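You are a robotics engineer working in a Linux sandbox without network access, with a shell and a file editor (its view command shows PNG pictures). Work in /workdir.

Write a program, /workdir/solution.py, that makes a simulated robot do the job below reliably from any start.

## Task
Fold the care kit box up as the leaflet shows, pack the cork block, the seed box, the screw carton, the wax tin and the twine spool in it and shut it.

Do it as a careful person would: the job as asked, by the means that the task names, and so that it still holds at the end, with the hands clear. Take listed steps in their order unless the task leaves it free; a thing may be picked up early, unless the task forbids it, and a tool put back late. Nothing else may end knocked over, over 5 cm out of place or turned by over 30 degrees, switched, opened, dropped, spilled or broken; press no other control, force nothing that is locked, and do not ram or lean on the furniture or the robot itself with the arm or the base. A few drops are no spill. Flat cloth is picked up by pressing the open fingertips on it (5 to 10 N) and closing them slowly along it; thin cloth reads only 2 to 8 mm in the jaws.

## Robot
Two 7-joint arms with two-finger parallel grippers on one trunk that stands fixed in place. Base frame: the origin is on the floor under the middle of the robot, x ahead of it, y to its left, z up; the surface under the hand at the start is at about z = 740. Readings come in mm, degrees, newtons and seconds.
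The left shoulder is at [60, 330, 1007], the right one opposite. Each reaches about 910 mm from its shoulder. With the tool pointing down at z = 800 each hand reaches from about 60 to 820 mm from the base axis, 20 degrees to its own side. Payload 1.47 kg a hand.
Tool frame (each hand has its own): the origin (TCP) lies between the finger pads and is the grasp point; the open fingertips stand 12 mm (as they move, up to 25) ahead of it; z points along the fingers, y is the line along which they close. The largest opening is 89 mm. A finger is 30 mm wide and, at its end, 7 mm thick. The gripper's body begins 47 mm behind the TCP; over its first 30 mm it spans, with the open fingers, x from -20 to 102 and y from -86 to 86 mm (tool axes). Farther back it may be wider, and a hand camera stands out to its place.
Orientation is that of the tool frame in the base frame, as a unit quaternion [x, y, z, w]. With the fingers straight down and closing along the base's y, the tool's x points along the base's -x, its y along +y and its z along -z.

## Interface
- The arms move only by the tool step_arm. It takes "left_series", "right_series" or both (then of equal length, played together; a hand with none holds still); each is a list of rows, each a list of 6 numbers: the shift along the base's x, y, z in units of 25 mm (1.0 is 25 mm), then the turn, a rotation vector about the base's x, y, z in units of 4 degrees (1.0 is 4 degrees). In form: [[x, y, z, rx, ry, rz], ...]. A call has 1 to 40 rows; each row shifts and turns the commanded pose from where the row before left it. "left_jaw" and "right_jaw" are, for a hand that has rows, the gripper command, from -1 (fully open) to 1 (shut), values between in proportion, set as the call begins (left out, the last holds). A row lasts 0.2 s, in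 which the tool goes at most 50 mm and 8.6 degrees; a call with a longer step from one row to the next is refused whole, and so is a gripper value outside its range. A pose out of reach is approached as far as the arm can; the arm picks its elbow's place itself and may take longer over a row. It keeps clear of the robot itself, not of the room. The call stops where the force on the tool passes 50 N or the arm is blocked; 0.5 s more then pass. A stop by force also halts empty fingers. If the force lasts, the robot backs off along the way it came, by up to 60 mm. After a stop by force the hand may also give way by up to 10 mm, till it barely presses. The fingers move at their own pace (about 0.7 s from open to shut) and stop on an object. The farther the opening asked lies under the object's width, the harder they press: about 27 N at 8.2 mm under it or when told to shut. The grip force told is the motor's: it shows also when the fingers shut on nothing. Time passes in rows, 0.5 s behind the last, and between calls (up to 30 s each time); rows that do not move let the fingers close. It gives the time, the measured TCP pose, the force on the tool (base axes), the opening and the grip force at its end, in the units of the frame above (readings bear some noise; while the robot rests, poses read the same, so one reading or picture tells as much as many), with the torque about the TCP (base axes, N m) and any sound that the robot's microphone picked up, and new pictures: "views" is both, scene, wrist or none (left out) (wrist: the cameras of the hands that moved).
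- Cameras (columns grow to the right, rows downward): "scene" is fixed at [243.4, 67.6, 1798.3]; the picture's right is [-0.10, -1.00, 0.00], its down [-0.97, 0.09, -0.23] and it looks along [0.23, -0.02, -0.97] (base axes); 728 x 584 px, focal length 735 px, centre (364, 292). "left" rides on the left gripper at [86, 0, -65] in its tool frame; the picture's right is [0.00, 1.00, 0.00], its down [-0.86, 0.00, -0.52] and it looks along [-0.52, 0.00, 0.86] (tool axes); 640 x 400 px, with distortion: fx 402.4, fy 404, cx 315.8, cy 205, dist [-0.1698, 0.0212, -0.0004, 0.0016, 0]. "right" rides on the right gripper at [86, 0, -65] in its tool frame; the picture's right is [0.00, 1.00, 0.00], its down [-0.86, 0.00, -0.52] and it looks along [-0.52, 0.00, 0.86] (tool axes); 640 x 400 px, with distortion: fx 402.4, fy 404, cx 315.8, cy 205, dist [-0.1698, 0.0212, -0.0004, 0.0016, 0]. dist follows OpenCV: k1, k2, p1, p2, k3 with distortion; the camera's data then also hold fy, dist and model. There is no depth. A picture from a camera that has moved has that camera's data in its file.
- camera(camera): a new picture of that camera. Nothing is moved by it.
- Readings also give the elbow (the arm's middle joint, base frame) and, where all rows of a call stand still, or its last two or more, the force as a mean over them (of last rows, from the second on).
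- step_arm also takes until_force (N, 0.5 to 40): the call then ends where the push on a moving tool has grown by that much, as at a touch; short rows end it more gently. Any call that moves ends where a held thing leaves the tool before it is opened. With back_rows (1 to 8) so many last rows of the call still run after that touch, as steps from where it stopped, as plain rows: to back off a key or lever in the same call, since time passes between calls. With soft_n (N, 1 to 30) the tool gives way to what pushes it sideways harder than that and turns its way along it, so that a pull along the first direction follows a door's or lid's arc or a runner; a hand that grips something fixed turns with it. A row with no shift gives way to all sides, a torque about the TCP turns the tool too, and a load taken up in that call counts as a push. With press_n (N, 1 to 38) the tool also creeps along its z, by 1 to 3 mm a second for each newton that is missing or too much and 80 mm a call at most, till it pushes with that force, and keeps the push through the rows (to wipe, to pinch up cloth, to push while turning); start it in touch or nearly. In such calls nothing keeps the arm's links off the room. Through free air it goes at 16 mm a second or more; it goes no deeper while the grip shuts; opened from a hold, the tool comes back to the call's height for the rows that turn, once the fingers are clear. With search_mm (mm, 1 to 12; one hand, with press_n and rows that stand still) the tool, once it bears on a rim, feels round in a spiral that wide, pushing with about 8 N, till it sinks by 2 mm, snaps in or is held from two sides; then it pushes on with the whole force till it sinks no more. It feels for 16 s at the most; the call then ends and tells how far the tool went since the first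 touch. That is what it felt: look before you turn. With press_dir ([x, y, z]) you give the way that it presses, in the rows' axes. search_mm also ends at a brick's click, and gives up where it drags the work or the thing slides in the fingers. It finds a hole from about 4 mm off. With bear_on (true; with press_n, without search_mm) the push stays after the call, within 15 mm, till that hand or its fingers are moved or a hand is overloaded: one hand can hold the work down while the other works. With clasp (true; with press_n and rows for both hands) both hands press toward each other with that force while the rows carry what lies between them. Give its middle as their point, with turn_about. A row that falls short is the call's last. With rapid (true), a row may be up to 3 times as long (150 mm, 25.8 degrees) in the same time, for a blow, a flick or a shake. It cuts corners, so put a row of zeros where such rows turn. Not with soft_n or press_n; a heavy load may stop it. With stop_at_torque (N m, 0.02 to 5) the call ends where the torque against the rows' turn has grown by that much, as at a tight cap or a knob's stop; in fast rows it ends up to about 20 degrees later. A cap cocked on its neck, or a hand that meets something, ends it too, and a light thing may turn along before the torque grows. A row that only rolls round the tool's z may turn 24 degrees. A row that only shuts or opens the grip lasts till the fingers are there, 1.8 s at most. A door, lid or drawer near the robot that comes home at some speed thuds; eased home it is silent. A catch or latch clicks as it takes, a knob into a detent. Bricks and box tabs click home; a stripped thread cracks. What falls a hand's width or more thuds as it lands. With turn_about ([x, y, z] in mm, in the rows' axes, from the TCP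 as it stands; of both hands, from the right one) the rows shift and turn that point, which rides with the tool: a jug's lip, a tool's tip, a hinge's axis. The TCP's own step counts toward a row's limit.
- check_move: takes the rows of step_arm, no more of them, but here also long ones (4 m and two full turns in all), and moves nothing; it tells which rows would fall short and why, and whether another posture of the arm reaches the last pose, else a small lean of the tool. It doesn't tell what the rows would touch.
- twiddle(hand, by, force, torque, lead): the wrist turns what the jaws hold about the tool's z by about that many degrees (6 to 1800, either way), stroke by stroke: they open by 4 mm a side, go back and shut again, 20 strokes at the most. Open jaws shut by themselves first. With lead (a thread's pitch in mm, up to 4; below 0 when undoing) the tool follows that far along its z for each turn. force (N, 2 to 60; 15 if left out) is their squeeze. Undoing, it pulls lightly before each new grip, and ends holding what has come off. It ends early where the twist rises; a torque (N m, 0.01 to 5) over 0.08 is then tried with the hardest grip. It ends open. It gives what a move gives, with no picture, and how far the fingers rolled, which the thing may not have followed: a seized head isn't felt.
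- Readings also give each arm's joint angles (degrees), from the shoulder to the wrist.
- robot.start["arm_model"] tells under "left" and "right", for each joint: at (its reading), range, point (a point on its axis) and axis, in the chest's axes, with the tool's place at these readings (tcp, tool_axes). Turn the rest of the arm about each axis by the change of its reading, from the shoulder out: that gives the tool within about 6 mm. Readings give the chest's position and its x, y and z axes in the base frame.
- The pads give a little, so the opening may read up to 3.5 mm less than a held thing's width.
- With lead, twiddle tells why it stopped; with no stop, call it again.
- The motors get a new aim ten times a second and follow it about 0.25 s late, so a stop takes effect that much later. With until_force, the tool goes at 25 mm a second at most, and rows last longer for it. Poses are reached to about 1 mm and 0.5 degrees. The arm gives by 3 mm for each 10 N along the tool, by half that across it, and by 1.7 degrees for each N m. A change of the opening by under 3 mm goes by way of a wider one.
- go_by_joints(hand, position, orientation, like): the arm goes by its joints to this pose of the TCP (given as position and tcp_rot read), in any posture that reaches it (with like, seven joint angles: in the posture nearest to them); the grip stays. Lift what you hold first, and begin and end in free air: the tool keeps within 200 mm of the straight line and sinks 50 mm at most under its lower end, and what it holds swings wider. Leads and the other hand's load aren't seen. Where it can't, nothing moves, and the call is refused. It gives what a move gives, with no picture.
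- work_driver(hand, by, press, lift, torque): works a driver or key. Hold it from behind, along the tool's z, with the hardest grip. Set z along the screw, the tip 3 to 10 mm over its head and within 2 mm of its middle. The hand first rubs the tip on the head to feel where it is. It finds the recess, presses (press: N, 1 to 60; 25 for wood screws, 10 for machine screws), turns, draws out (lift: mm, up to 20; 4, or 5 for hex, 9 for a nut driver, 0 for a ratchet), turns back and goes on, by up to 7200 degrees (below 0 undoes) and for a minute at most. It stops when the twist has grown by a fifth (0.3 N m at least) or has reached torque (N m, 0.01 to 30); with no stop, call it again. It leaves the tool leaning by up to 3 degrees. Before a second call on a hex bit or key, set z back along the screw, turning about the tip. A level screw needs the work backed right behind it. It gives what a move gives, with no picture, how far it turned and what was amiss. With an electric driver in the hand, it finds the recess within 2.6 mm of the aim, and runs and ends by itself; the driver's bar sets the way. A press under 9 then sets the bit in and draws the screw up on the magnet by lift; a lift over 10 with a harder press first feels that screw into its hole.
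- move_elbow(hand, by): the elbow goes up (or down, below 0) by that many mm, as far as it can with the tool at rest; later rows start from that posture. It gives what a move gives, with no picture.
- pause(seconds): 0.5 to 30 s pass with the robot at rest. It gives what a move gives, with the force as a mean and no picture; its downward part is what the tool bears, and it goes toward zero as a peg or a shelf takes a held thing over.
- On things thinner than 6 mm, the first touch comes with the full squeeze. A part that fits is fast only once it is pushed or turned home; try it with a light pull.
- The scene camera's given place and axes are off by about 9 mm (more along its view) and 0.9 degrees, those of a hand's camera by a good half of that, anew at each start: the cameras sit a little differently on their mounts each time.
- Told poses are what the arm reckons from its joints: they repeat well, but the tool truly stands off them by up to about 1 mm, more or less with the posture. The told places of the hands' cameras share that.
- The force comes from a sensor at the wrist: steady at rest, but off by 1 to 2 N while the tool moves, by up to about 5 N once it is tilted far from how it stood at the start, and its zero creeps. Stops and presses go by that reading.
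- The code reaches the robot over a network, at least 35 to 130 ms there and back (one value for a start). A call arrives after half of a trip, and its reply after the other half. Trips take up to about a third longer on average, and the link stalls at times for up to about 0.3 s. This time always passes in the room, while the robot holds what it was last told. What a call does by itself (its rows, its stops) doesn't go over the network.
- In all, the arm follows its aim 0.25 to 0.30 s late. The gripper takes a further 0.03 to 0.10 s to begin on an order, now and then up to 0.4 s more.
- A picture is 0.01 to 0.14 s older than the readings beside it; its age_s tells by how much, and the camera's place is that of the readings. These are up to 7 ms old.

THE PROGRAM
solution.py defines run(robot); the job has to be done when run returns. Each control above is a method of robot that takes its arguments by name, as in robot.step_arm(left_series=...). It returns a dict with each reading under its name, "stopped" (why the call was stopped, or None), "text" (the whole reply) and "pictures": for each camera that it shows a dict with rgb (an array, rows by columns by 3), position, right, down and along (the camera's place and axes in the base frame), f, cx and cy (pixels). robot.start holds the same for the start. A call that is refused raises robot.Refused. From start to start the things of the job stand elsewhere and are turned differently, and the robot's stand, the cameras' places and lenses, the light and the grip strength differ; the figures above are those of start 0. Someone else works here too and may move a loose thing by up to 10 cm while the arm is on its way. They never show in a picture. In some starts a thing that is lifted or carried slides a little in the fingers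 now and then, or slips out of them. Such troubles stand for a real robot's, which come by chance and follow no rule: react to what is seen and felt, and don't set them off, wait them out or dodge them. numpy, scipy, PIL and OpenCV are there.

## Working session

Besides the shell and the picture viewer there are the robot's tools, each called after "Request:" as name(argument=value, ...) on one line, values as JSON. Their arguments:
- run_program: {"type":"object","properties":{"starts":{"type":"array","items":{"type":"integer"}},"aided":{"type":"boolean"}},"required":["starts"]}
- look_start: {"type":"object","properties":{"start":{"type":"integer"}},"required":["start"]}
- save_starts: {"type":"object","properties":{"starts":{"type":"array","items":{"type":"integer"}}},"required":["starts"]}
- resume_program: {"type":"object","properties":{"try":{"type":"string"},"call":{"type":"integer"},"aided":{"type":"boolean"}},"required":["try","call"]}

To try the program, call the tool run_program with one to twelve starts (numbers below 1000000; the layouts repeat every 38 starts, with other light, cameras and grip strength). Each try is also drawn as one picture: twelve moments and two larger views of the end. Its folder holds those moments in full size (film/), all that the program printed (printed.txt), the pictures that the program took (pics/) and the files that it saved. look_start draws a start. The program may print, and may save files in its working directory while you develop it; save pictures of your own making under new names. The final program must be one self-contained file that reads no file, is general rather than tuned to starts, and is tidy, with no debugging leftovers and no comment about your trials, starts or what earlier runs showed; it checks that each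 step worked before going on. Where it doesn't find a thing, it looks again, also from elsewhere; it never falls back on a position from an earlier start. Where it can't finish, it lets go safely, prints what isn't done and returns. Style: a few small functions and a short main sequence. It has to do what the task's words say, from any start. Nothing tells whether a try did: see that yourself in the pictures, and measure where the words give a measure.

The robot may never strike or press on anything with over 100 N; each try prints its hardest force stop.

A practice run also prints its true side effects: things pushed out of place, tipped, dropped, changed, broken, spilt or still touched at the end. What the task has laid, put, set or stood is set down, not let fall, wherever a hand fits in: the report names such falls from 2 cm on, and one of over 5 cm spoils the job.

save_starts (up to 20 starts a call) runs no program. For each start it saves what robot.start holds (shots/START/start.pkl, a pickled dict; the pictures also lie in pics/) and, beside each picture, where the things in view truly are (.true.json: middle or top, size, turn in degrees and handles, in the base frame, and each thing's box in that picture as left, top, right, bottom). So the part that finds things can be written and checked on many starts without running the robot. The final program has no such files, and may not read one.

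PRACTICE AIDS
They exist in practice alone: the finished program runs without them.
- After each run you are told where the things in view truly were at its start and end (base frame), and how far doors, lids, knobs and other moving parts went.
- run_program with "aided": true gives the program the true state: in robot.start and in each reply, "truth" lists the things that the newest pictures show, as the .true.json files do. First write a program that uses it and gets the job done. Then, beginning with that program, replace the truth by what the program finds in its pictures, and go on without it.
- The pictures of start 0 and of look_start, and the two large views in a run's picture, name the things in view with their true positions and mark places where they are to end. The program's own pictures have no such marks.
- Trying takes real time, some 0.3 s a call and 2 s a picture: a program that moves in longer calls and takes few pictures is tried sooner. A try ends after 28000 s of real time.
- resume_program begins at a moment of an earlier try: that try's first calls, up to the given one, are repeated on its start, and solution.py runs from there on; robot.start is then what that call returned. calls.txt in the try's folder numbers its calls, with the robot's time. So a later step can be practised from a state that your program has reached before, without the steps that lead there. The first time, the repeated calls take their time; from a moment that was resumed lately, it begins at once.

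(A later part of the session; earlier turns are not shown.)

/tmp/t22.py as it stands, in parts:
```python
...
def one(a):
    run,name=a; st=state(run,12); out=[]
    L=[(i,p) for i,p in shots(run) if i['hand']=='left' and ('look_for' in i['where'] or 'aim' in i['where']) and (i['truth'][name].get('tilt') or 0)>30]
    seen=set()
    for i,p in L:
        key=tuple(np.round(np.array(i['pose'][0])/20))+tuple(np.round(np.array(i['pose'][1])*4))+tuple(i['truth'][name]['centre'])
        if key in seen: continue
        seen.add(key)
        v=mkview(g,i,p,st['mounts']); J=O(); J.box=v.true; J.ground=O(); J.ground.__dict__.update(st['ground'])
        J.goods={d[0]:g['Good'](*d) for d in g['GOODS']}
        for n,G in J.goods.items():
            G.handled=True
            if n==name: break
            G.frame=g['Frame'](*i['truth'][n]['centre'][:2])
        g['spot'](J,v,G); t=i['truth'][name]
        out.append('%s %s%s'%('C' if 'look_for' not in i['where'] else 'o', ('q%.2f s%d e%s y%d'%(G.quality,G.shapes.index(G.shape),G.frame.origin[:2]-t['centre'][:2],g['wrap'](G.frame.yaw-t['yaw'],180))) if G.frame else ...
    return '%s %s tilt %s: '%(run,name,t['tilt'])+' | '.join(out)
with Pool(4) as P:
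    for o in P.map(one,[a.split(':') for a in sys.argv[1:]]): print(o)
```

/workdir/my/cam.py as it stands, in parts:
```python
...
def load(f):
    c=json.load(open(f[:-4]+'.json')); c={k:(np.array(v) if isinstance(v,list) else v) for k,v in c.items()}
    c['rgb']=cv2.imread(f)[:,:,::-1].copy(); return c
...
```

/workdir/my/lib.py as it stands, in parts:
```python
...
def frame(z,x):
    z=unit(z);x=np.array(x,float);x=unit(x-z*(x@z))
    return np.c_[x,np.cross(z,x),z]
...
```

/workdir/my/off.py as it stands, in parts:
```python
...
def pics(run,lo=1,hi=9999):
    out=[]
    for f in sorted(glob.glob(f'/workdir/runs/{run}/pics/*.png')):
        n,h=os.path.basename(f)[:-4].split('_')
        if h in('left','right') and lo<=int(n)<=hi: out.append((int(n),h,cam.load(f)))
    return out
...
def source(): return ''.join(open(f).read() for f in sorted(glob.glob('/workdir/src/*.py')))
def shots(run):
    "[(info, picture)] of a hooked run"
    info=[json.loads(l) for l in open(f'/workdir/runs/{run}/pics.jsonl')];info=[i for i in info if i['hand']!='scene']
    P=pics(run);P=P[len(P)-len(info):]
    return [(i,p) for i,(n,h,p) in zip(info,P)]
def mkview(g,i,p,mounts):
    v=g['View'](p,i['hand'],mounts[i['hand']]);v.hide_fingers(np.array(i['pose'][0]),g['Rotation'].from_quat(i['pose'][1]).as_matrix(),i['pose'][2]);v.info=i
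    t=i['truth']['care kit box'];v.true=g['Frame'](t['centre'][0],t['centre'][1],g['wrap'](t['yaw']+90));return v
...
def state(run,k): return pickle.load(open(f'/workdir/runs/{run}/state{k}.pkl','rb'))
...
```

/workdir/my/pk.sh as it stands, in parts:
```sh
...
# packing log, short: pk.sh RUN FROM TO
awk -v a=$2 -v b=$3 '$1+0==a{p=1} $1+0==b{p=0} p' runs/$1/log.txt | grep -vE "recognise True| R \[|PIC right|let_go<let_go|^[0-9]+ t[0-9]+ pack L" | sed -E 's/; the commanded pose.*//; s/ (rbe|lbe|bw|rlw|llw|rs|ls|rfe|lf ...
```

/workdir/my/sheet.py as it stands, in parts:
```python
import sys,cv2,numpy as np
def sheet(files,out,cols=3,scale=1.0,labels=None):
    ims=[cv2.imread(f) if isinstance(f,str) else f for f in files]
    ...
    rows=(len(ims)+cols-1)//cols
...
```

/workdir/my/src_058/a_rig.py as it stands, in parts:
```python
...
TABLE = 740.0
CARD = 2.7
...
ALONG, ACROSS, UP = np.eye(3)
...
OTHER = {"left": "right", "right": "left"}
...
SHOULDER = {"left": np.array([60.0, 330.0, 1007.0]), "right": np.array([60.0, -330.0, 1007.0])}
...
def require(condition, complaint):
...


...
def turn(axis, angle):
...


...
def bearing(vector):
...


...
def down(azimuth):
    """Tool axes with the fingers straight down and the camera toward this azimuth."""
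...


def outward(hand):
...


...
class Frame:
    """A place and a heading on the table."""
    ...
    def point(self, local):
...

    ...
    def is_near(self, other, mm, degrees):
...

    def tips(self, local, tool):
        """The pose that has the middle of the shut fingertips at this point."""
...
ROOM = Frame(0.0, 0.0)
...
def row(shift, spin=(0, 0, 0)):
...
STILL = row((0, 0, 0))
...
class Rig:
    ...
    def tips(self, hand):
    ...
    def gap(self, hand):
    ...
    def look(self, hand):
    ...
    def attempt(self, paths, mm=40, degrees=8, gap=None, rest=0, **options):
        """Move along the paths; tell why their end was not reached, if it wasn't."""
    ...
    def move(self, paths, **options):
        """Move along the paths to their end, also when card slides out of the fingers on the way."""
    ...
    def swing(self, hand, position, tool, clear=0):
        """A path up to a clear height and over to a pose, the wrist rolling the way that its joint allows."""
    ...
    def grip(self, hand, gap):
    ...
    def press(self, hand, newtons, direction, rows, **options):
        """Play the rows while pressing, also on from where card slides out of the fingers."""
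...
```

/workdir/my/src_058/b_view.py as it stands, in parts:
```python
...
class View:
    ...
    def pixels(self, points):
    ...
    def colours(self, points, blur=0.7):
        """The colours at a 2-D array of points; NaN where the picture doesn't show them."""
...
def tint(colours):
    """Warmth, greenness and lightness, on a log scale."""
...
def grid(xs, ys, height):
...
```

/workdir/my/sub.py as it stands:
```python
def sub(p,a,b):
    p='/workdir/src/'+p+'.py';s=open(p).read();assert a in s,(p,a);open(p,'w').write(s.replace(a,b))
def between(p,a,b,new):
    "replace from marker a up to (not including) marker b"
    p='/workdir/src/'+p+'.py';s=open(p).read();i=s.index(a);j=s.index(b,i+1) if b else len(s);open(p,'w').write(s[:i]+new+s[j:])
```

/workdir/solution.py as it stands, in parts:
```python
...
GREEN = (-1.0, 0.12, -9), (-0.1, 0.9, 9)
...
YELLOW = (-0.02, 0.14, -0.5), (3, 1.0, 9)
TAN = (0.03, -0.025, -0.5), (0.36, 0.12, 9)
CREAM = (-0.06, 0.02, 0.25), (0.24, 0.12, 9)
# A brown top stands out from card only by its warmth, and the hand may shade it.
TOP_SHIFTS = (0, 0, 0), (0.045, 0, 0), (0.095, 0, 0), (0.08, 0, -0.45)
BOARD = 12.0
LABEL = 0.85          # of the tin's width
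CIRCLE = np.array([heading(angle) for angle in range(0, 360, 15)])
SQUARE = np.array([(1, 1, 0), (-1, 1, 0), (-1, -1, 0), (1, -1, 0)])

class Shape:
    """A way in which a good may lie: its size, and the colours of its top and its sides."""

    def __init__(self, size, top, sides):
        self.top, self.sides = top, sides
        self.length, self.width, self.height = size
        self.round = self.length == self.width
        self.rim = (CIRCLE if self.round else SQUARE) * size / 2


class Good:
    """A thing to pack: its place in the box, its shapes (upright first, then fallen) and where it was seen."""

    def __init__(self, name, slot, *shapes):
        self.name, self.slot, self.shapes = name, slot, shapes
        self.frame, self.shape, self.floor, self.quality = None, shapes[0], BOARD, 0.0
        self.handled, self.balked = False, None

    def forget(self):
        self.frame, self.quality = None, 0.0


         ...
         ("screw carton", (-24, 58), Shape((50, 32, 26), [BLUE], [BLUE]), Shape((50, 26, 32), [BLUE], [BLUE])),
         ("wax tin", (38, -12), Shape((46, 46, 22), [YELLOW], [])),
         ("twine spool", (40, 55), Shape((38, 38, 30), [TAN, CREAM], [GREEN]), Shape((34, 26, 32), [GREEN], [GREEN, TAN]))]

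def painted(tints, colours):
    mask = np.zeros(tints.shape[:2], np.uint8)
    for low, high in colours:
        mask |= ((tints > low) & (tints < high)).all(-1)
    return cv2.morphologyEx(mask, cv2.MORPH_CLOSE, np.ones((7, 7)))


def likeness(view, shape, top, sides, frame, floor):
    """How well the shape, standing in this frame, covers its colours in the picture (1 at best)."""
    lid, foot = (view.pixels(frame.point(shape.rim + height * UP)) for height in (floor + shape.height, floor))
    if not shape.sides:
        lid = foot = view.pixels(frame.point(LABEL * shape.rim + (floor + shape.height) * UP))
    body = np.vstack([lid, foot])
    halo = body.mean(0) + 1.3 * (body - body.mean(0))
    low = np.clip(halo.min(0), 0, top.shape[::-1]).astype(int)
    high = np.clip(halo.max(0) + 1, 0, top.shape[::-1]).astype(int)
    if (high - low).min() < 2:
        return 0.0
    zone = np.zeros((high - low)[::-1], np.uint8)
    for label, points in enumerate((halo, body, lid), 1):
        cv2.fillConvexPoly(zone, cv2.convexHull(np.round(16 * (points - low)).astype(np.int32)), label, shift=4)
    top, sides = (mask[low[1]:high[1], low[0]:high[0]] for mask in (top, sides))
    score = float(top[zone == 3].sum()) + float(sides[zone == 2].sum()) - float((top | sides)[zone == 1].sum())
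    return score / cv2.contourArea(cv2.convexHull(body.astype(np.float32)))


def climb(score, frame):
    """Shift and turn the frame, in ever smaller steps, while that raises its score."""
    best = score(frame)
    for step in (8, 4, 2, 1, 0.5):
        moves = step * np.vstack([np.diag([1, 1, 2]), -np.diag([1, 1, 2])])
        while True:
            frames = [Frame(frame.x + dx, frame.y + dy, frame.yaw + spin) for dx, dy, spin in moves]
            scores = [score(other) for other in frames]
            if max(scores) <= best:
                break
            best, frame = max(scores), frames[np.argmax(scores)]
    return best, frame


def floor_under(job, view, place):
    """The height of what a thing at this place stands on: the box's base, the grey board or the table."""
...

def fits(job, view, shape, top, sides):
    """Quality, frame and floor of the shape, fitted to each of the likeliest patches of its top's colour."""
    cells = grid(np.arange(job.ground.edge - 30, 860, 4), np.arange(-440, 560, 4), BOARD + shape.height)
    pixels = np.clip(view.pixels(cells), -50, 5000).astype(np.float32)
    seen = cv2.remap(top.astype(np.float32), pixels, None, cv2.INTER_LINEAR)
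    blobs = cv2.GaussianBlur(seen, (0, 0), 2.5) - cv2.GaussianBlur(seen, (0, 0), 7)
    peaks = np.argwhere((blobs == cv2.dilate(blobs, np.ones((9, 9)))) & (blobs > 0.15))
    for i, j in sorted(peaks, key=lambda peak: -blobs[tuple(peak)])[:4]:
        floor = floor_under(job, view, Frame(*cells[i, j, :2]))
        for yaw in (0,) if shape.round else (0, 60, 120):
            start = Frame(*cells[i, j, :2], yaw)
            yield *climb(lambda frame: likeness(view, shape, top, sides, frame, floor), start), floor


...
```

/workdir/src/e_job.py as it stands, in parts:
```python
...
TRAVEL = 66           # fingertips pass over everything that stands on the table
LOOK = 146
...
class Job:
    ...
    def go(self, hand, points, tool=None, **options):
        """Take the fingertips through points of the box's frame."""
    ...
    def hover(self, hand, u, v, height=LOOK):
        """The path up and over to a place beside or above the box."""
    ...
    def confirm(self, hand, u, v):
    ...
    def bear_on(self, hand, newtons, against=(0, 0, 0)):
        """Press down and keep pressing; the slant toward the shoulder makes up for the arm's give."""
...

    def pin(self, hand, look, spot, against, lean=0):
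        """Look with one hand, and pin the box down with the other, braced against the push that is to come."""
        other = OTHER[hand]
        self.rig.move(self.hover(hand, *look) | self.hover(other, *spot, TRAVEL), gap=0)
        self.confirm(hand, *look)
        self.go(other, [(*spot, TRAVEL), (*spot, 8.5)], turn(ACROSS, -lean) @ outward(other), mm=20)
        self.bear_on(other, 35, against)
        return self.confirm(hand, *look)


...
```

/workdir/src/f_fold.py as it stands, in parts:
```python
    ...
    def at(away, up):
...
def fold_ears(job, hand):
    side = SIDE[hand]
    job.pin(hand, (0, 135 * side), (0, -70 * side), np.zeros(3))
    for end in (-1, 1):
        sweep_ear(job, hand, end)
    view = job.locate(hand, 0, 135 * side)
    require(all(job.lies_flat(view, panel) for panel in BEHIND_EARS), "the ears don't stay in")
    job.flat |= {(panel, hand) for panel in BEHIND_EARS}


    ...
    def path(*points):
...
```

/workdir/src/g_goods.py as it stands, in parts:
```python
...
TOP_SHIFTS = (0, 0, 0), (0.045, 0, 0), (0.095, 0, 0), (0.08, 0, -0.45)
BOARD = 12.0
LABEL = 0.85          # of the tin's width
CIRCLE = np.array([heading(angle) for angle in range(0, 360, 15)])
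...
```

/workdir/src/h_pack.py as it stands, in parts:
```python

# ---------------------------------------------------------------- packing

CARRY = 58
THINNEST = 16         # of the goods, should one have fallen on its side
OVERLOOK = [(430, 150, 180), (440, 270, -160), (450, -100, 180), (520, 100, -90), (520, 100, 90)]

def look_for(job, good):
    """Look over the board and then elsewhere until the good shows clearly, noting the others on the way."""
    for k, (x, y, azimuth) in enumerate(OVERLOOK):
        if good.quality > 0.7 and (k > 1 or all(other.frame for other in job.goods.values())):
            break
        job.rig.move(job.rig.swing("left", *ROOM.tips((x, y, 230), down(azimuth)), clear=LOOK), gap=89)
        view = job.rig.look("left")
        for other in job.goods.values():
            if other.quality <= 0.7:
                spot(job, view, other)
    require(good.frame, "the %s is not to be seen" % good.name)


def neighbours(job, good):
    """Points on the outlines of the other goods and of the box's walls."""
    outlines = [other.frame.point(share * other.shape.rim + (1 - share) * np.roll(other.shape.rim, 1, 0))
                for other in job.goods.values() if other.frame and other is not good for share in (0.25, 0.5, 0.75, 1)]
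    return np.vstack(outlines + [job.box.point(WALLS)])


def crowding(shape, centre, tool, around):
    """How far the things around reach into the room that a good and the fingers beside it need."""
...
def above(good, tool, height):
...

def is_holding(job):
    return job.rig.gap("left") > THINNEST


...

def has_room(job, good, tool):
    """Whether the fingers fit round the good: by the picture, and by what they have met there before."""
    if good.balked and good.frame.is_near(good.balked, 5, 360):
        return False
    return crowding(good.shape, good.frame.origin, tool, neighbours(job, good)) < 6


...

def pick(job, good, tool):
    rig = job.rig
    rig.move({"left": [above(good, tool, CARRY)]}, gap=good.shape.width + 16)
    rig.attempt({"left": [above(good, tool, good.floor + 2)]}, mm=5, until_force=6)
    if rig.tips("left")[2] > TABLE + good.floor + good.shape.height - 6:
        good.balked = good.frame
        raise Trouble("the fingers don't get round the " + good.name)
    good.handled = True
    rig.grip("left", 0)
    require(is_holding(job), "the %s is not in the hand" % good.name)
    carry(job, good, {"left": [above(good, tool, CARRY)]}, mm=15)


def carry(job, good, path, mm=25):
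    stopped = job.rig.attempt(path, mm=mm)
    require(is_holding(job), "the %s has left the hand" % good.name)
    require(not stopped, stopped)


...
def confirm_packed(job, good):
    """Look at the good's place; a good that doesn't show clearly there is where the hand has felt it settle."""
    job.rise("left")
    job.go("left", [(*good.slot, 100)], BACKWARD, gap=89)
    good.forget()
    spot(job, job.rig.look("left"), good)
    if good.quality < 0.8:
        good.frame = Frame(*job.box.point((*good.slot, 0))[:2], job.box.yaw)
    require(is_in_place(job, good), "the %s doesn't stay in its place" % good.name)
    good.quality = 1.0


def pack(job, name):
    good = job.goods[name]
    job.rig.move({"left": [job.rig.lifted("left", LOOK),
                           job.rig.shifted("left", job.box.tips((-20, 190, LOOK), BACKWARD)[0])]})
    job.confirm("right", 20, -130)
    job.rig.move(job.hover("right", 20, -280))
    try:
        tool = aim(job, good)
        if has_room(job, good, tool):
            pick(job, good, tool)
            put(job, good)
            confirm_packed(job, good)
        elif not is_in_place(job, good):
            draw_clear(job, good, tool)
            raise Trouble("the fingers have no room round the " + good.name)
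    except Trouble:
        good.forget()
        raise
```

View /tmp/s.png

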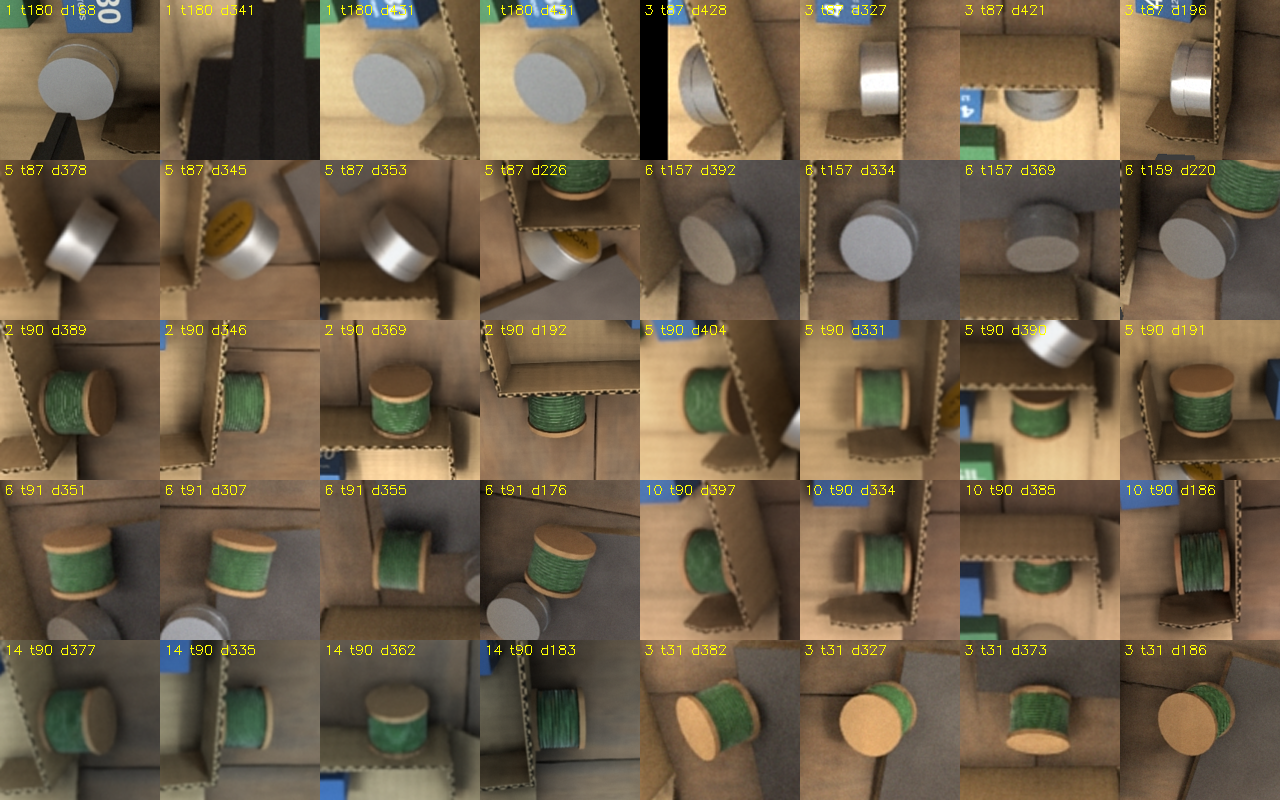

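```bash
cd /workdir && awk '$1+0==308{p=1} $1+0==345{p=0} p' runs/062_start9/log.txt | sed -E 's/; the commanded pose.*//; s/ (rbe|lbe|bw|rlw|llw|rs|ls|rfe|lfe|wt|l|iw|fw|lf)=[0-9]+//g; s/ +/ /g' | cut -c1-150 | tail -42
```

```text
315 look<locate<confirm PIC right box 493.0 -148.0 0.0
 recognise True err [ 0. -0.4 0.2] agree 1.00 was off [-0.1 -0.4 0.2]
316 t583 pack R [ 20.3 -280.3 146.5] F[ 0.2 0.3 -0.3] g0.0
317 t586 look_for<aim<pack L [-62. 298. 229.7] F[-0.5 -0.4 0.1] g88.8
318 look<look_for<aim PIC left box 493.0 -148.0 0.0
 spot seed box True q0.65 err [ 2. -5.5 -7. ] floor 2.7 shape 1 true [472.0, -70.0, 761.0] 90
319 t588 look_for<aim<pack L [-51. 418.2 229.9] F[-0.4 -0.5 -0.1] g88.8
320 look<look_for<aim PIC left box 493.0 -148.0 0.0
 spot seed box False q0.65 err False floor 2.7 shape 1 true [472.0, -70.0, 761.0] 90
321 t591 look_for<aim<pack L [-42.6 48.7 230.5] F[ 0.1 -0.5 0.1] g88.8
322 look<look_for<aim PIC left box 493.0 -148.0 0.0
 spot seed box True q1.01 err [ 0. -0.5 -1. ] floor 2.7 shape 1 true [472.0, -70.0, 761.0] 90
323 t593 aim<pack L [-21.3 77.7 145.6] F[-0.3 -0.3 0.4] g88.8
324 t594 aim<pack L [-21.2 77.5 100.2] F[-0.3 -0.4 0.3] g88.8
325 look<aim<pack PIC left box 493.0 -148.0 0.0
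 spot seed box True q0.97 err [ 1. -0.5 0. ] floor 2.7 shape 1 true [472.0, -70.0, 761.0] 90
326 t604 pin<draw_clear<pack L [ 11.6 121.5 147.2] F[-0.5 -0.4 0.2] g0.0 j3=-67 R [ 40.4 -71.6 65.2] F[ 0.3 0.2 -0.9] g0.0
327 t606 locate<confirm<pin L [ 10.4 119.8 146.2] F[-0.4 -0.5 0.1] g0.0 j3=-66
328 t607 raise_elbow<look<locate L [ 9.8 120.1 145.9] F[-0.1 -0.3 0.4] g0.0
329 look<locate<confirm PIC left box 493.0 -148.0 0.0
 recognise False err [ 0. -0.4 0.2] agree 0.59 was off [ 0. -0.4 0.2]
330 t609 locate<confirm<pin L [ 10. 119.4 206.2] F[-0.5 -0.5 0.1] g0.0
331 look<locate<confirm PIC left box 493.0 -148.0 0.0
 recognise False err [ 0. -0.4 0.2] agree 0.59 was off [ 0. -0.4 0.2]
332 t610 locate<confirm<pin L [ 9.9 120.4 264.9] F[-0.2 -0.4 -0.1] g0.0
333 look<locate<confirm PIC left box 493.0 -148.0 0.0
 recognise True err [-0.4 -6.3 -0.3] agree 0.52 was off [ 0. -0.4 0.2]
334 t612 pin<draw_clear<pack R [ 40.4 -72.1 9. ] F[ 0.4 0.5 -0.8] g0.0
335 t615 press<bear_on<bear_on R [ 38.5 -72.2 2.3] F[-8.4 -1. 40.8] g0.0
336 t617 locate<confirm<pin L [ 10.7 119. 146.1] F[-0.5 -0.7 0.6] g0.0
337 look<locate<confirm PIC left box 493.0 -148.0 0.0
 recognise False err [-0.4 -6.3 -0.3] agree 0.00 was off [-0.4 -6.3 -0.3]
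338 t619 locate<confirm<pin L [ 10.5 120.3 204.7] F[-0.4 -0.6 -0.3] g0.0
339 look<locate<confirm PIC left box 494.0 -148.0 0.0
 recognise False err [-1.4 -6.3 -0.3] agree 0.26 was off [-1.4 -6.3 -0.3]
340 t620 locate<confirm<pin L [ 9.7 120.1 265.6] F[-0.1 -0.3 -0.3] g0.0
341 look<locate<confirm PIC left box 494.0 -148.0 0.0
 recognise False err [-1.4 -6.3 -0.3] agree 0.37 was off [-1.4 -6.3 -0.3]
TROUBLE Trouble('the box is not to be seen') locate<confirm<pin<draw_clear<pack
342 t621 let_go<let_go L [ 10. 120.1 266.8] F[-0.4 -0.5 0.3] g0.0
343 t622 ease_off<let_go<let_go R [ 40.4 -71.7 11.1] F[ 0.2 0.3 -1. ] g0.0
344 t624 let_go<let_go R [ 39.9 -71.8 146.8] F[ 0.2 0.1 -0.7] g0.0
```

```bash
cd /workdir && python3 - <<'EOF'
import sys; sys.path.insert(0,'my')
from off import *; from sheet import sheet
import glob,cv2
ims=[];n=[]
for r in ('9','2'):
  for i,p in shots('062_start'+r):
    if 'lid_angle' in i['where']: ims.append(np.ascontiguousarray(np.array(p['rgb'])[...,::-1].astype(np.uint8))); n.append(r+' '+str(i['n']))
sheet(ims,'/tmp/s.png',3,.6,n)
EOF
ls runs/062_start9/film | tail -4
```

```text
08_841s.png
09_1037s.png
10_1214s.png
11_1446s.png
```

View /tmp/s.png

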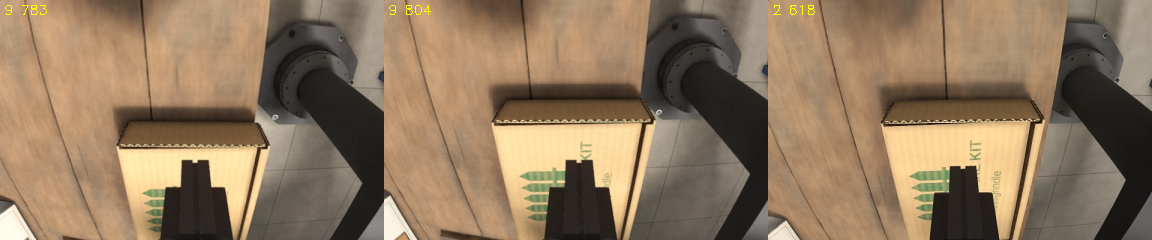

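```bash
cd /workdir && cp -r src my/src_062 && cat > /tmp/e.py <<'EOF'
import sys; sys.path.insert(0,'my')
from sub import *
between('g_goods','class Shape','class Good','''class Shape:
    """A way in which a good may lie: its size, and the colours of its top and its sides.

    One that rolls lies on its round side, which then counts as its top.
    """

    def __init__(self, size, top, sides=(), rolls=False):
        self.top, self.sides, self.rolls = top, sides, rolls
        self.length, self.width, self.height = size
        self.round = self.length == self.width
        self.rim = (CIRCLE if self.round else SQUARE) * size / 2
        if rolls:
            self.ends = np.array([(CIRCLE[:, (0, 2, 1)] + (0, end, 1)) * size / 2 for end in (1, -1)])
        elif sides:
            self.ends = np.array([self.rim + self.height * UP, self.rim])
        else:
            self.ends = np.array([LABEL * self.rim + self.height * UP] * 2)


''')
between('g_goods','         ("wax tin"','\n\ndef painted','''         ("wax tin", (38, -12), Shape((46, 46, 22), [YELLOW]),
          Shape((46, 46, 22), [SILVER], [SILVER]), Shape((46, 22, 46), [SILVER], rolls=True)),
         ("twine spool", (40, 55), Shape((38, 38, 30), [TAN, CREAM], [GREEN]), Shape((36, 25, 37), [GREEN], rolls=True))]
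''')
sub('g_goods','# A brown top','SILVER = (-0.9, -0.1, -9), (-0.2, 0.1, 9)\n# A brown top')
between('g_goods','def likeness','def climb','''def likeness(view, shape, top, sides, frame, floor):
    """How well the shape, standing in this frame, covers its colours in the picture (1 at best)."""
    near, far = sorted(frame.point(shape.ends + floor * UP), key=lambda end: np.linalg.norm(end.mean(0) - view.position))
    face, body = view.pixels(near), view.pixels(np.vstack([near, far]))
    halo = body.mean(0) + 1.3 * (body - body.mean(0))
    low = np.clip(halo.min(0), 0, top.shape[::-1]).astype(int)
    high = np.clip(halo.max(0) + 1, 0, top.shape[::-1]).astype(int)
    if (high - low).min() < 2:
        return 0.0
    zone = np.zeros((high - low)[::-1], np.uint8)
    hulls = [cv2.convexHull(np.round(16 * (points - low)).astype(np.int32)) for points in (halo, body, face)]
    for label, hull in zip((1, 3, 1) if shape.rolls else (1, 2, 3), hulls):
        cv2.fillConvexPoly(zone, hull, label, shift=4)
    top, sides = (mask[low[1]:high[1], low[0]:high[0]] for mask in (top, sides))
    score = float(top[zone == 3].sum()) + float(sides[zone == 2].sum()) - float((top | sides)[zone == 1].sum())
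    return 16 ** 2 * score / (cv2.contourArea(hulls[1]) - shape.rolls * cv2.contourArea(hulls[2]))


''')
between('e_job','    def pin(self','\n\n# -----------','''    def hold_down(self, hand, spot, against=(0, 0, 0), lean=0):
        self.go(hand, [(*spot, TRAVEL), (*spot, 8.5)], turn(ACROSS, -lean) @ outward(hand), mm=20)
        self.bear_on(hand, 35, against)

    def pin(self, hand, look, spot, against=(0, 0, 0), lean=0):
        """Look with one hand, and pin the box down with the other, braced against the push that is to come."""
        self.rig.move(self.hover(hand, *look) | self.hover(OTHER[hand], *spot, TRAVEL), gap=0)
        self.confirm(hand, *look)
        self.hold_down(OTHER[hand], spot, against, lean)
        return self.confirm(hand, *look)
''')
sub('f_fold','(0, -70 * side), np.zeros(3))','(0, -70 * side))')
between('h_pack','def has_room','def pick','''def is_ready(job, good, tool):
    """Whether the good lies low enough for the box, and the fingers fit round it where it hasn't stopped them before."""
    if good.shape.height > ROOF or good.balked and good.frame.is_near(good.balked, 5, 360):
        return False
    return crowding(good.shape, good.frame.origin, tool, neighbours(job, good)) < 6


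def draw_clear(job, good, tool):
    """Draw the good, under the shut fingertips, away from what leaves the fingers no room; a tall one keels over."""
    rig, centre, around = job.rig, good.frame.origin, neighbours(job, good)

    def cost(shift):
        tight = sum(max(-4, crowding(good.shape, centre + part * shift, tool, around)) for part in (0.3, 0.6, 1, 1, 1))
        way = -abs(shift @ tool[:, 1]) if good.shape.height > ROOF else np.linalg.norm(shift) / 10
        return tight + way + 4 * max(0, job.ground.edge + 50 - (centre + shift)[0])

    shift = min(np.vstack([length * CIRCLE for length in (16, 26, 36)]), key=cost)
    if good.floor == CARD:
        tool = outward("left")
        rig.move(rig.swing("left", *above(good, tool, LOOK)) | job.hover("right", 40, -72, TRAVEL), gap=0)
        job.hold_down("right", (40, -72))
    rig.move({"left": [above(good, tool, TRAVEL)]}, gap=0)
    rig.attempt({"left": [above(good, tool, good.floor + 8)]}, mm=3, until_force=3)
    require(rig.tips("left")[2] > TABLE + good.floor + 12, "the %s is not where it was seen" % good.name)
    good.handled = True
    rig.press("left", 6, -UP, [STILL] * 3 + [row(shift / 7)] * 8)


''')
sub('h_pack','has_room(job','is_ready(job')
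sub('h_pack','"the fingers have no room round the " + good.name','"the %s can\'t be gripped where it lies" % good.name')
sub('h_pack','THINNEST = 16 ','ROOF = 40             # a good must be lower than this for the lid to shut\nTHINNEST = 16 ')
EOF
python3 /tmp/e.py; sed -i "s/a.split(':') for a in sys.argv\[1:\]/('062_start'+a).split(':') for a in sys.argv[1:]/; s/if key in seen: continue/if key in seen or name not in i['fresh'] or len(out)>7: continue/" /tmp/t22.py; time python3 /tmp/t22.py "1:wax tin" "3:wax tin" "5:wax tin" "6:wax tin" "2:twine spool" "5:twine spool" "6:twine spool" "10:twine spool" "14:twine spool" "3:twine spool" | sed 's/  */ /g; s/\[ /[/g'
```

```text
062_start1 wax tin tilt 180: o q1.01 s0 e[5. 217.5] y-9 | o q0.73 s1 e[3. -2.] y7 | o q0.64 s1 e[12. 57.] y-12 | o q0.71 s1 e[167. 45.] y-24 | o q0.74 s1 e[263.5 493. ] y-10 | o q0.68 s1 e[127. 213.] y-30 | o q0.70 s1 e[153. 453.] y-14 | o q0.68 s2 e[226. 119.] y-35
062_start3 wax tin tilt 87: o q0.74 s2 e[-161. 50.5] y81 | o q0.70 s1 e[-163. 468.] y19 | o q0.80 s2 e[1.5 0. ] y4 | o q0.69 s1 e[275. 255.] y-33 | o q0.66 s2 e[-2. 0.] y-3 | o q0.70 s1 e[-163. 470.] y-23 | o q0.70 s1 e[273. 256.] y27 | o q0.65 s1 e[-15. 343.5] y-13
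062_start5 wax tin tilt 87: o q0.70 s2 e[0.5 2. ] y3 | o q0.73 s1 e[201. 106.] y49 | o q0.74 s2 e[188. 214.] y81 | o q0.67 s1 e[91. 128.] y41 | o q0.77 s2 e[-208.5 186. ] y31 | o q0.73 s1 e[189. 19.] y31 | o q0.71 s1 e[201. 108.] y25 | o q0.67 s1 e[92. 129.5] y89
062_start6 wax tin tilt 157: o q0.78 s2 e[256. 359.5] y-1 | o q0.70 s1 e[395. 28.] y-15 | o q0.63 s1 e[254. 352.5] y-27 | o q0.75 s2 e[-204.5 74. ] y-14 | o q0.79 s2 e[-204. 217.] y-34 | o q0.79 s2 e[250.5 352. ] y-1 | o q0.72 s1 e[394. 36.] y4 | o q0.64 s1 e[290.5 53. ] y-34
062_start2 twine spool tilt 90: o q0.88 s1 e[1. -1.] y7 | o - | o q0.82 s1 e[2.5 -3. ] y-7 | o - | o q0.86 s1 e[-0.5 -0.5] y-1 | C q0.84 s1 e[3. -0.5] y-2 | C q0.88 s1 e[2.5 -2.5] y0 | C q0.85 s1 e[3.5 0. ] y-1
062_start5 twine spool tilt 90: o q0.82 s1 e[0. 1.5] y12 | o - | o q0.79 s1 e[-1.5 -1. ] y10 | o - | o q0.70 s1 e[-0.5 -3.5] y0 | C q0.86 s1 e[-1. -0.5] y1 | C q0.88 s1 e[0. -3.] y-2 | o q0.79 s1 e[0. 2.] y14
062_start6 twine spool tilt 91: o q0.86 s1 e[-1. 0.] y-1 | o - | o q0.89 s1 e[5. 2.5] y6 | o - | o q0.80 s1 e[2. 0.] y14 | C q0.94 s1 e[7. 0.] y6 | C q0.98 s1 e[1.5 5. ] y5 | C q0.94 s1 e[5. -2.] y4
062_start10 twine spool tilt 90: o q0.79 s1 e[0. 2.] y13 | o - | o q0.80 s1 e[2. 0.] y-4 | o - | o q0.73 s1 e[1.5 -0.5] y-3 | C q0.86 s1 e[3. -1.] y0 | o q0.81 s1 e[1. 0.] y7 | o q0.59 s0 e[-117. 305.] y6
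062_start14 twine spool tilt 90: o q0.86 s1 e[-0.5 -1. ] y8 | o - | o q0.81 s1 e[-1. -3.] y-7 | o - | o q0.83 s1 e[-2. -1.] y0 | C q0.89 s1 e[0. -3.] y0 | o q0.79 s1 e[-2. -3.5] y-8 | o q0.88 s1 e[-1. -1.] y8
062_start3 twine spool tilt 31: o q0.69 s1 e[-13. 23.] y46 | o - | o q0.70 s1 e[-67. -159.] y-60 | o - | o q0.73 s1 e[1. 26.] y22 | C q0.68 s1 e[-50. -133.5] y30
real	0m22.460s
user	0m40.627s
sys	0m1.383s
```

```bash
cd /workdir && cat > /tmp/t31.py <<'EOF'
import sys; sys.path.insert(0,'/workdir/my')
from off import *; from sheet import sheet
import cv2
g={}; exec(source(),g)
np.set_printoptions(precision=2)
name='wax tin'
for run in '3','5','6','1':
    run='062_start'+run; st=state(run,12); S=shots(run); print(run,len(S),len(pics(run)))
    L=[(i,p) for i,p in S if i['hand']=='left' and ('look_for' in i['where'] or 'aim' in i['where']) and (i['truth'][name].get('tilt') or 0)>30 and name in i['fresh']]
    for i,p in L[:4]:
        v=mkview(g,i,p,st['mounts']); t=i['truth'][name]; c=np.array(t['centre'],float); c[2]=t['foot_top_z'][1]-1 if t['tilt']>170 else c[2]+(21 if t['tilt']<100 else 11)
        P=c+np.array([[(a,b,0) for a in range(-8,9,2)] for b in range(-8,9,2)])
        T=(g['tint'](v.colours(P))-st['ground']['wood']['left']).reshape(-1,3)
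        b=i['truth']['goods board']; F=g['Frame'](*b['centre'][:2],b['yaw']); B=(g['tint'](v.colours(F.point(np.array([[(a*b['size'][0],c*b['size'][1],12) for a in np.linspace(-.45,.45,9)] for c in np.linspace(-.45,.45,9)]))))-st['ground']['wood']['left']).reshape(-1,3)
        print('  tin',np.nanmedian(T,0),np.nanpercentile(T[:,2],[10,90]),'board',np.nanmedian(B,0),np.nanpercentile(B[:,2],[10,90]))
EOF
python3 /tmp/t31.py 2>/dev/null
```

```text
062_start3 138 138
  tin [-0.44 -0.03  0.28] [0.12 0.34] board [-0.3  -0.03 -0.28] [-0.6  -0.16]
  tin [nan nan nan] [nan nan] board [-0.3  -0.03 -0.46] [-0.63 -0.24]
  tin [-0.45 -0.03  0.35] [-0.   0.7] board [-0.3  -0.03 -0.18] [-0.26 -0.08]
  tin [nan nan nan] [nan nan] board [-0.32 -0.03 -0.08] [-0.14  0.07]
062_start5 188 188
  tin [-0.43 -0.02  0.16] [-0.01  0.45] board [-0.31 -0.03 -0.21] [-0.42 -0.11]
  tin [nan nan nan] [nan nan] board [-0.31 -0.03 -0.26] [-0.58 -0.09]
  tin [-0.45 -0.02  0.31] [0.12 0.56] board [-0.31 -0.03 -0.23] [-0.37 -0.1 ]
  tin [nan nan nan] [nan nan] board [-0.33 -0.03 -0.05] [-0.16  0.02]
062_start6 162 162
  tin [-0.16  0.01  0.05] [0.01 0.1 ] board [-0.3  -0.03 -0.25] [-0.46 -0.11]
  tin [nan nan nan] [nan nan] board [-0.3  -0.03 -0.49] [-0.63 -0.29]
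  tin [-0.45 -0.02  0.28] [0.26 0.3 ] board [-0.31 -0.03 -0.25] [-0.36 -0.12]
  tin [nan nan nan] [nan nan] board [-0.32 -0.03 -0.2 ] [-0.28 -0.07]
062_start1 257 257
  tin [nan nan nan] [nan nan] board [-0.31 -0.03 -0.4 ] [-1.04 -0.2 ]
  tin [-0.45 -0.03  0.18] [0.15 0.21] board [-0.31 -0.03 -0.47] [-1.19 -0.34]
  tin [-0.27 -0.06 -1.23] [-1.36 -1.2 ] board [nan nan nan] [nan nan]
  tin [-0.47 -0.03  0.34] [0.33 0.36] board [-0.31 -0.03 -0.28] [-0.34 -0.15]
```

```bash
cd /workdir && sed -i 's/^SILVER = .*/SILVER = (-0.9, -0.1, 0), (-0.3, 0.1, 9)/' src/g_goods.py && python3 /tmp/t22.py "1:wax tin" "3:wax tin" "5:wax tin" "6:wax tin" | sed 's/  */ /g; s/\[ /[/g'
```

```text
062_start1 wax tin tilt 180: o q1.01 s0 e[5. 217.5] y-9 | o q0.68 s1 e[4. -3.] y51 | o q0.69 s1 e[-221. -35.] y-50 | o q0.81 s2 e[-167. 28.] y59 | o q0.73 s1 e[267. 493.] y8 | o q0.78 s1 e[169. 571.] y-14 | o q0.75 s2 e[-169. 32.] y56 | o q0.72 s1 e[175. 583.] y-59
062_start3 wax tin tilt 87: o q0.65 s1 e[293. 407.] y2 | o q0.74 s1 e[-127. 555.] y-31 | o q0.72 s2 e[281.5 25. ] y2 | o q0.71 s1 e[-124. 554.] y-7 | o q0.65 s1 e[289. 152.] y44 | o q0.67 s1 e[-127. 556.] y35 | o q0.71 s1 e[-122.5 556. ] y9 | o q0.66 s1 e[265. 632.] y2
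062_start5 wax tin tilt 87: o q0.75 s1 e[325.5 616.5] y48 | o q0.71 s1 e[-189.5 452. ] y1 | o q0.72 s1 e[193. 19.5] y9 | o q0.72 s2 e[-39. 450.] y-51 | o q0.71 s1 e[-260. -88.] y53 | o q0.71 s1 e[192.5 20. ] y73 | o q0.73 s1 e[-189. 452.] y45 | o q0.80 s2 e[-38. 444.] y-50
062_start6 wax tin tilt 157: o q0.80 s2 e[256. 359.5] y-1 | o q0.76 s1 e[-183.5 486. ] y-38 | o q0.71 s1 e[8. -4.] y-17 | o q0.80 s2 e[-35. 478.] y63 | o q0.69 s1 e[-226. 206.] y6 | o q0.74 s1 e[201.5 575.5] y-55 | o q0.75 s1 e[-183.5 484. ] y-19 | o q0.71 s1 e[8. -4.] y41
```

```bash
cd /workdir && cat > /tmp/e.py <<'EOF'
import sys; sys.path.insert(0,'my')
from sub import *
between('g_goods','def fits(',None,'''def fits(job, view, shape, top, sides, area):
    """Quality, frame and floor of the shape, fitted to each of the likeliest patches of its top's colour."""
    cells = grid(*(np.arange(low, high, 4) for low, high in area), BOARD + shape.height)
    pixels = np.clip(view.pixels(cells), -50, 5000).astype(np.float32)
    seen = cv2.remap(top.astype(np.float32), pixels, None, cv2.INTER_LINEAR)
    blobs = cv2.GaussianBlur(seen, (0, 0), 2.5) - cv2.GaussianBlur(seen, (0, 0), 7)
    peaks = np.argwhere((blobs == cv2.dilate(blobs, np.ones((9, 9)))) & (blobs > 0.15))
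    for i, j in sorted(peaks, key=lambda peak: -blobs[tuple(peak)])[:4]:
        floor = floor_under(job, view, Frame(*cells[i, j, :2]))
        for yaw in (0,) if shape.round else (0, 60, 120):
            start = Frame(*cells[i, j, :2], yaw)
            yield *climb(lambda frame: likeness(view, shape, top, sides, frame, floor), start), floor


def spot(job, view, good):
    """Find the good in a picture, upright anywhere or fallen near where the hand last had it; keep the best sight."""
    tints = tint(cv2.GaussianBlur(view.rgb, (0, 0), 1)) - job.ground.wood[view.hand]
    packed = [other.frame for other in job.goods.values() if other.touched and other.frame and other is not good]
    table = (job.ground.edge - 30, 860), (-440, 560)
    guesses = [(good.shapes[0], shift, table) for shift in TOP_SHIFTS]
    if good.touched:
        area = [(middle - 140, middle + 140) for middle in good.touched.origin[:2]]
        guesses[1:1] = [(shape, TOP_SHIFTS[0], area) for shape in good.shapes[1:]]
    for shape, shift, area in guesses:
        if any(shift) and good.quality > 0.8:
            break
        top, sides = painted(tints - shift, shape.top), painted(tints, shape.sides)
        for quality, frame, floor in fits(job, view, shape, top, sides, area):
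            is_new = not any(frame.is_near(other, 24, 360) for other in packed)
            if is_new and quality > max(good.quality, 0.7 if any(shift) else 0.57):
                good.frame, good.shape, good.floor, good.quality = frame, shape, floor, quality
''')
sub('g_goods','        self.handled, self.balked = False, None\n','        self.touched = self.balked = None\n')
sub('g_goods','''    """A thing to pack: its place in the box, its shapes (upright first, then fallen) and where it was seen."""''','''    """A thing to pack: its place in the box and its shapes, the upright one first.

    It keeps where it was seen (frame), where the hand last had it (touched) and where it stopped the fingers (balked).
    """''')
between('h_pack','def is_holding','def aim','''def require_held(job, good):
    good.touched = Frame(*job.rig.tips("left")[:2])
    require(job.rig.gap("left") > THINNEST, "the %s is not in the hand" % good.name)


''')
sub('h_pack','''    good.handled = True
    rig.press(''','''    good.touched = good.frame
    rig.press(''')
sub('h_pack','''    good.handled = True
    rig.grip("left", 0)
    require(is_holding(job), "the %s is not in the hand" % good.name)
''','''    rig.grip("left", 0)
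    require_held(job, good)
''')
sub('h_pack','require(is_holding(job), "the %s has left the hand" % good.name)','require_held(job, good)')
EOF
python3 /tmp/e.py; grep -n "is_holding\|handled" src/*.py my/*.py; sed -i "s/G.handled=True/G.touched=g['Frame'](*i['truth'][n]['centre'][:2]+np.array([-20,40]))/" /tmp/t22.py;  python3 /tmp/t22.py "1:wax tin" "3:wax tin" "5:wax tin" "6:wax tin" "3:twine spool" | sed 's/  */ /g; s/\[ /[/g'
```

```text
062_start1 wax tin tilt 180: o q1.01 s0 e[5. 217.5] y-9 | o q0.68 s1 e[4. -3.] y21 | o - | o q0.81 s2 e[-167. 29.] y55 | o - | o - | o q0.65 s2 e[-164. 70.5] y66 | o -
062_start3 wax tin tilt 87: o - | o - | o - | o - | o - | o - | o - | o -
062_start5 wax tin tilt 87: o - | o - | o q0.60 s2 e[2.5 -4. ] y-5 | o q0.73 s1 e[-103.5 180. ] y49 | o - | o q0.62 s2 e[179.5 3.5] y46 | o - | o q0.71 s1 e[-108. 176.] y59
062_start6 wax tin tilt 157: o - | o - | o q0.71 s1 e[8. -4.] y-47 | o - | o - | o - | o - | o q0.71 s1 e[8. -4.] y41
062_start3 twine spool tilt 31: o q0.69 s1 e[-13. 23.] y46 | o - | o q0.59 s0 e[2. -7.5] y45 | o - | o q0.73 s1 e[1. 26.] y22 | C q0.65 s0 e[2. -6.] y0
```

```bash
cd /workdir && python3 - <<'EOF'
import sys; sys.path.insert(0,'my')
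from sub import *
sub('g_goods','''    table = (job.ground.edge - 30, 860), (-440, 560)
''','''    table = np.array([(job.ground.edge - 30, 860), (-440, 560)])
''')
sub('g_goods','''        area = [(middle - 140, middle + 140) for middle in good.touched.origin[:2]]
''','''        area = np.clip(good.touched.origin[:2, None] + (-130, 130), table[:, :1], table[:, 1:])
''')
EOF
for S in "(-0.9, -0.1, -0.15), (-0.15, 0.1, 9)" "(-0.9, -0.1, -9), (-0.35, 0.1, 9)" "(-0.9, -0.1, -9), (-0.2, 0.1, 9)"; do sed -i "s/^SILVER = .*/SILVER = $S/" src/g_goods.py; echo $S; python3 /tmp/t22.py "1:wax tin" "3:wax tin" "5:wax tin" "6:wax tin" | sed 's/  */ /g; s/\[ /[/g; s/ y-*[0-9]*//g'; done
```

```text
(-0.9, -0.1, -0.15), (-0.15, 0.1, 9)
062_start1 wax tin tilt 180: o q1.01 s0 e[5. 217.5] | o q0.75 s1 e[2. -2.] | o q0.60 s2 e[-130. -90.] | o q0.72 s1 e[2. -6.] | o - | o - | o q0.67 s1 e[6. -11.] | o q0.64 s2 e[-19. 179.5]
062_start3 wax tin tilt 87: o q0.70 s2 e[1. -1.] | o - | o q0.74 s2 e[7.5 0. ] | o q0.59 s2 e[-22. 155.5] | o q0.69 s2 e[-2. 0.] | o - | o q0.63 s2 e[-20.5 151. ] | o q0.69 s2 e[2. -1.]
062_start5 wax tin tilt 87: o q0.58 s2 e[2. 1.] | o - | o q0.73 s2 e[-0.5 -2. ] | o q0.64 s2 e[40. 84.] | o q0.71 s2 e[-31. 156.] | o q0.76 s2 e[0. -2.5] | o - | o q0.72 s2 e[35.5 82. ]
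062_start6 wax tin tilt 157: o q0.70 s2 e[-13. 17.] | o - | o q0.84 s1 e[-2. -2.] | o q0.62 s1 e[-54. 158.] | o q0.72 s2 e[0. 20.5] | o q0.68 s2 e[-14. 17.] | o - | o q0.85 s1 e[6. 0.]
(-0.9, -0.1, -9), (-0.35, 0.1, 9)
062_start1 wax tin tilt 180: o q1.01 s0 e[5. 217.5] | o q0.69 s1 e[8. -4.5] | o - | o q0.58 s1 e[12. -20.5] | o - | o q0.67 s1 e[-163.5 157. ] | o q0.58 s1 e[12. -21.] | o q0.68 s1 e[-163. 158.]
062_start3 wax tin tilt 87: o - | o - | o - | o q0.65 s1 e[-155. 168.] | o - | o - | o q0.64 s1 e[-156.5 168.5] | o -
062_start5 wax tin tilt 87: o - | o - | o q0.59 s2 e[-2. -2.] | o - | o - | o q0.60 s2 e[1.5 -3.5] | o - | o -
062_start6 wax tin tilt 157: o - | o - | o q0.81 s1 e[-2. -1.] | o - | o - | o - | o - | o q0.81 s1 e[-3.5 -2. ]
(-0.9, -0.1, -9), (-0.2, 0.1, 9)
062_start1 wax tin tilt 180: o q1.01 s0 e[5. 217.5] | o q0.68 s1 e[9.5 -5.5] | o q0.65 s1 e[12. 60.] | o q0.66 s1 e[8.5 -16. ] | o - | o q0.64 s2 e[-19. 179.5] | o q0.66 s1 e[10. -18.] | o q0.64 s2 e[-19. 179.]
062_start3 wax tin tilt 87: o q0.67 s2 e[2. 0.] | o q0.58 s1 e[-30. 158.] | o q0.80 s2 e[1.5 0. ] | o q0.68 s2 e[-22. 151.] | o q0.66 s2 e[-1. 1.] | o q0.59 s1 e[-30. 155.5] | o q0.68 s2 e[-22. 151.] | o q0.64 s2 e[2. 0.]
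062_start5 wax tin tilt 87: o q0.70 s2 e[0.5 2. ] | o q0.65 s2 e[-53.5 74.5] | o q0.81 s2 e[-1. -2.] | o q0.67 s1 e[92. 129.5] | o q0.70 s2 e[2. 0.] | o q0.81 s2 e[-0.5 -2. ] | o q0.65 s2 e[-53.5 74.5] | o q0.67 s1 e[90. 130.]
062_start6 wax tin tilt 157: o q0.59 s1 e[74. 64.5] | o q0.60 s1 e[-55.5 86. ] | o q0.74 s1 e[4. -1.] | o q0.68 s2 e[-44.5 87.5] | o q0.64 s1 e[-0.5 11.5] | o q0.59 s1 e[74. 64.] | o q0.61 s1 e[-55. 88.] | o q0.72 s1 e[6. -0.5]
```

```bash
cd /workdir && sed -i "s/^SILVER = .*/SILVER = (-0.9, -0.1, -0.15), (-0.15, 0.1, 9)/" src/g_goods.py && cat > /tmp/e.py <<'EOF'
import sys; sys.path.insert(0,'my')
from sub import *
between('h_pack','def look_for','def neighbours','''def look_for(job, good):
    """Look where the hand last had the good, over the board and elsewhere, noting the other goods on the way."""
    last = [good.touched] if good.touched else []
    places = [(at.x, at.y, bearing(at.origin - SHOULDER["left"]) - 140) for at in last] + OVERLOOK
    for k, (x, y, azimuth) in enumerate(places):
        if good.quality > CLEARLY and (k > 1 or all(other.frame for other in job.goods.values())):
            break
        job.rig.move(job.rig.swing("left", *ROOM.tips((x, y, 230), down(azimuth)), clear=LOOK), gap=89)
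        view = job.rig.look("left")
        for other in job.goods.values():
            if other.quality <= CLEARLY:
                spot(job, view, other)
    require(good.frame, "the %s is not to be seen" % good.name)


''')
sub('h_pack','if good.quality < 0.8:','if good.quality <= CLEARLY:')
sub('g_goods','good.quality > 0.8:','good.quality > CLEARLY:')
sub('g_goods','BOARD = 12.0\n','CLEARLY = 0.8         # a likeness that leaves no doubt\nBOARD = 12.0\n')
sub('i_shut','tries=6','tries=8')
EOF
python3 /tmp/e.py; cat > /tmp/t32.py <<'EOF'
import re,glob,collections,numpy as np
Q=collections.defaultdict(list)
for f in glob.glob('/workdir/runs/06[12]_*/log.txt'):
    L=open(f).read().split('\n'); k=next(i for i,l in enumerate(L) if 'look_for' in l and 'PIC' in l)
    for l in L[k+1:k+6]:
        m=re.match(r'\s+spot (\w+) \w+ \w+ q([\d.]+)',l)
        if m: Q[m[1]].append(float(m[2]))
for k,v in Q.items(): print(k,sorted(v))
EOF
python3 /tmp/t32.py
```

```text
cork [0.86, 0.87, 0.88, 0.88, 0.88, 0.89, 0.89, 0.89, 0.9, 0.9, 0.9, 0.9, 0.91, 0.91, 0.92, 0.93]
seed [0.96, 0.97, 0.97, 0.97, 0.97, 0.98, 0.99, 0.99, 1.0, 1.0, 1.01, 1.01, 1.01, 1.02, 1.02, 1.03]
screw [0.89, 0.95, 0.96, 0.98, 0.99, 0.99, 0.99, 0.99, 0.99, 0.99, 1.0, 1.0, 1.0, 1.0, 1.01, 1.02]
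wax [0.0, 0.72, 0.85, 0.92, 0.97, 0.98, 0.98, 0.99, 1.0, 1.0, 1.01, 1.02, 1.03, 1.03, 1.03, 1.05]
twine [0.73, 0.76, 0.76, 0.78, 0.79, 0.79, 0.79, 0.8, 0.8, 0.81, 0.82, 0.83, 0.84, 0.85, 0.86, 0.86]
```

```bash
cd /workdir && sed -i 's/^CLEARLY = 0.8  /CLEARLY = 0.78 /' src/g_goods.py && ls -d runs/*start16 && python3 - <<'EOF'
import sys; sys.path.insert(0,'my')
import cv2,glob,json
from sheet import sheet
a=cv2.imread('shots/16/pics/000_scene.png')[20:420,200:700]
r=sorted(glob.glob('runs/*start16'))[-1]
f=sorted(glob.glob(r+'/film/*.png'))
P=sorted(glob.glob(r+'/pics/*right.png'))
print(r,P[:8])
sheet([cv2.resize(a,(640,512))[:400],P[1],P[3],P[4]],'/tmp/s.png',2,.9)
T={t['name']:t for t in json.load(open('shots/16/pics/000_scene.true.json'))['things']}
for n,t in T.items():
    if 'shirt' in n or n=='care kit box' or 'flap' in n: print(n,{k:v for k,v in t.items() if k not in('name','box')})
EOF
```

```text
runs/046_start16
runs/047_start16
runs/047_start16 ['runs/047_start16/pics/000_right.png', 'runs/047_start16/pics/004_right.png', 'runs/047_start16/pics/007_right.png', 'runs/047_start16/pics/009_right.png', 'runs/047_start16/pics/012_right.png', 'runs/047_start16/pics/032_right.png', 'runs/047_start16/pics/039_right.png', 'runs/047_start16/pics/045_right.png']
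care kit box {'centre': [529.0, -213.0, 742.0], 'size': [203.0, 148.0, 3.0], 'yaw': -180.0, 'tilt': 0, 'foot_top_z': [740.0, 743.0]}
```

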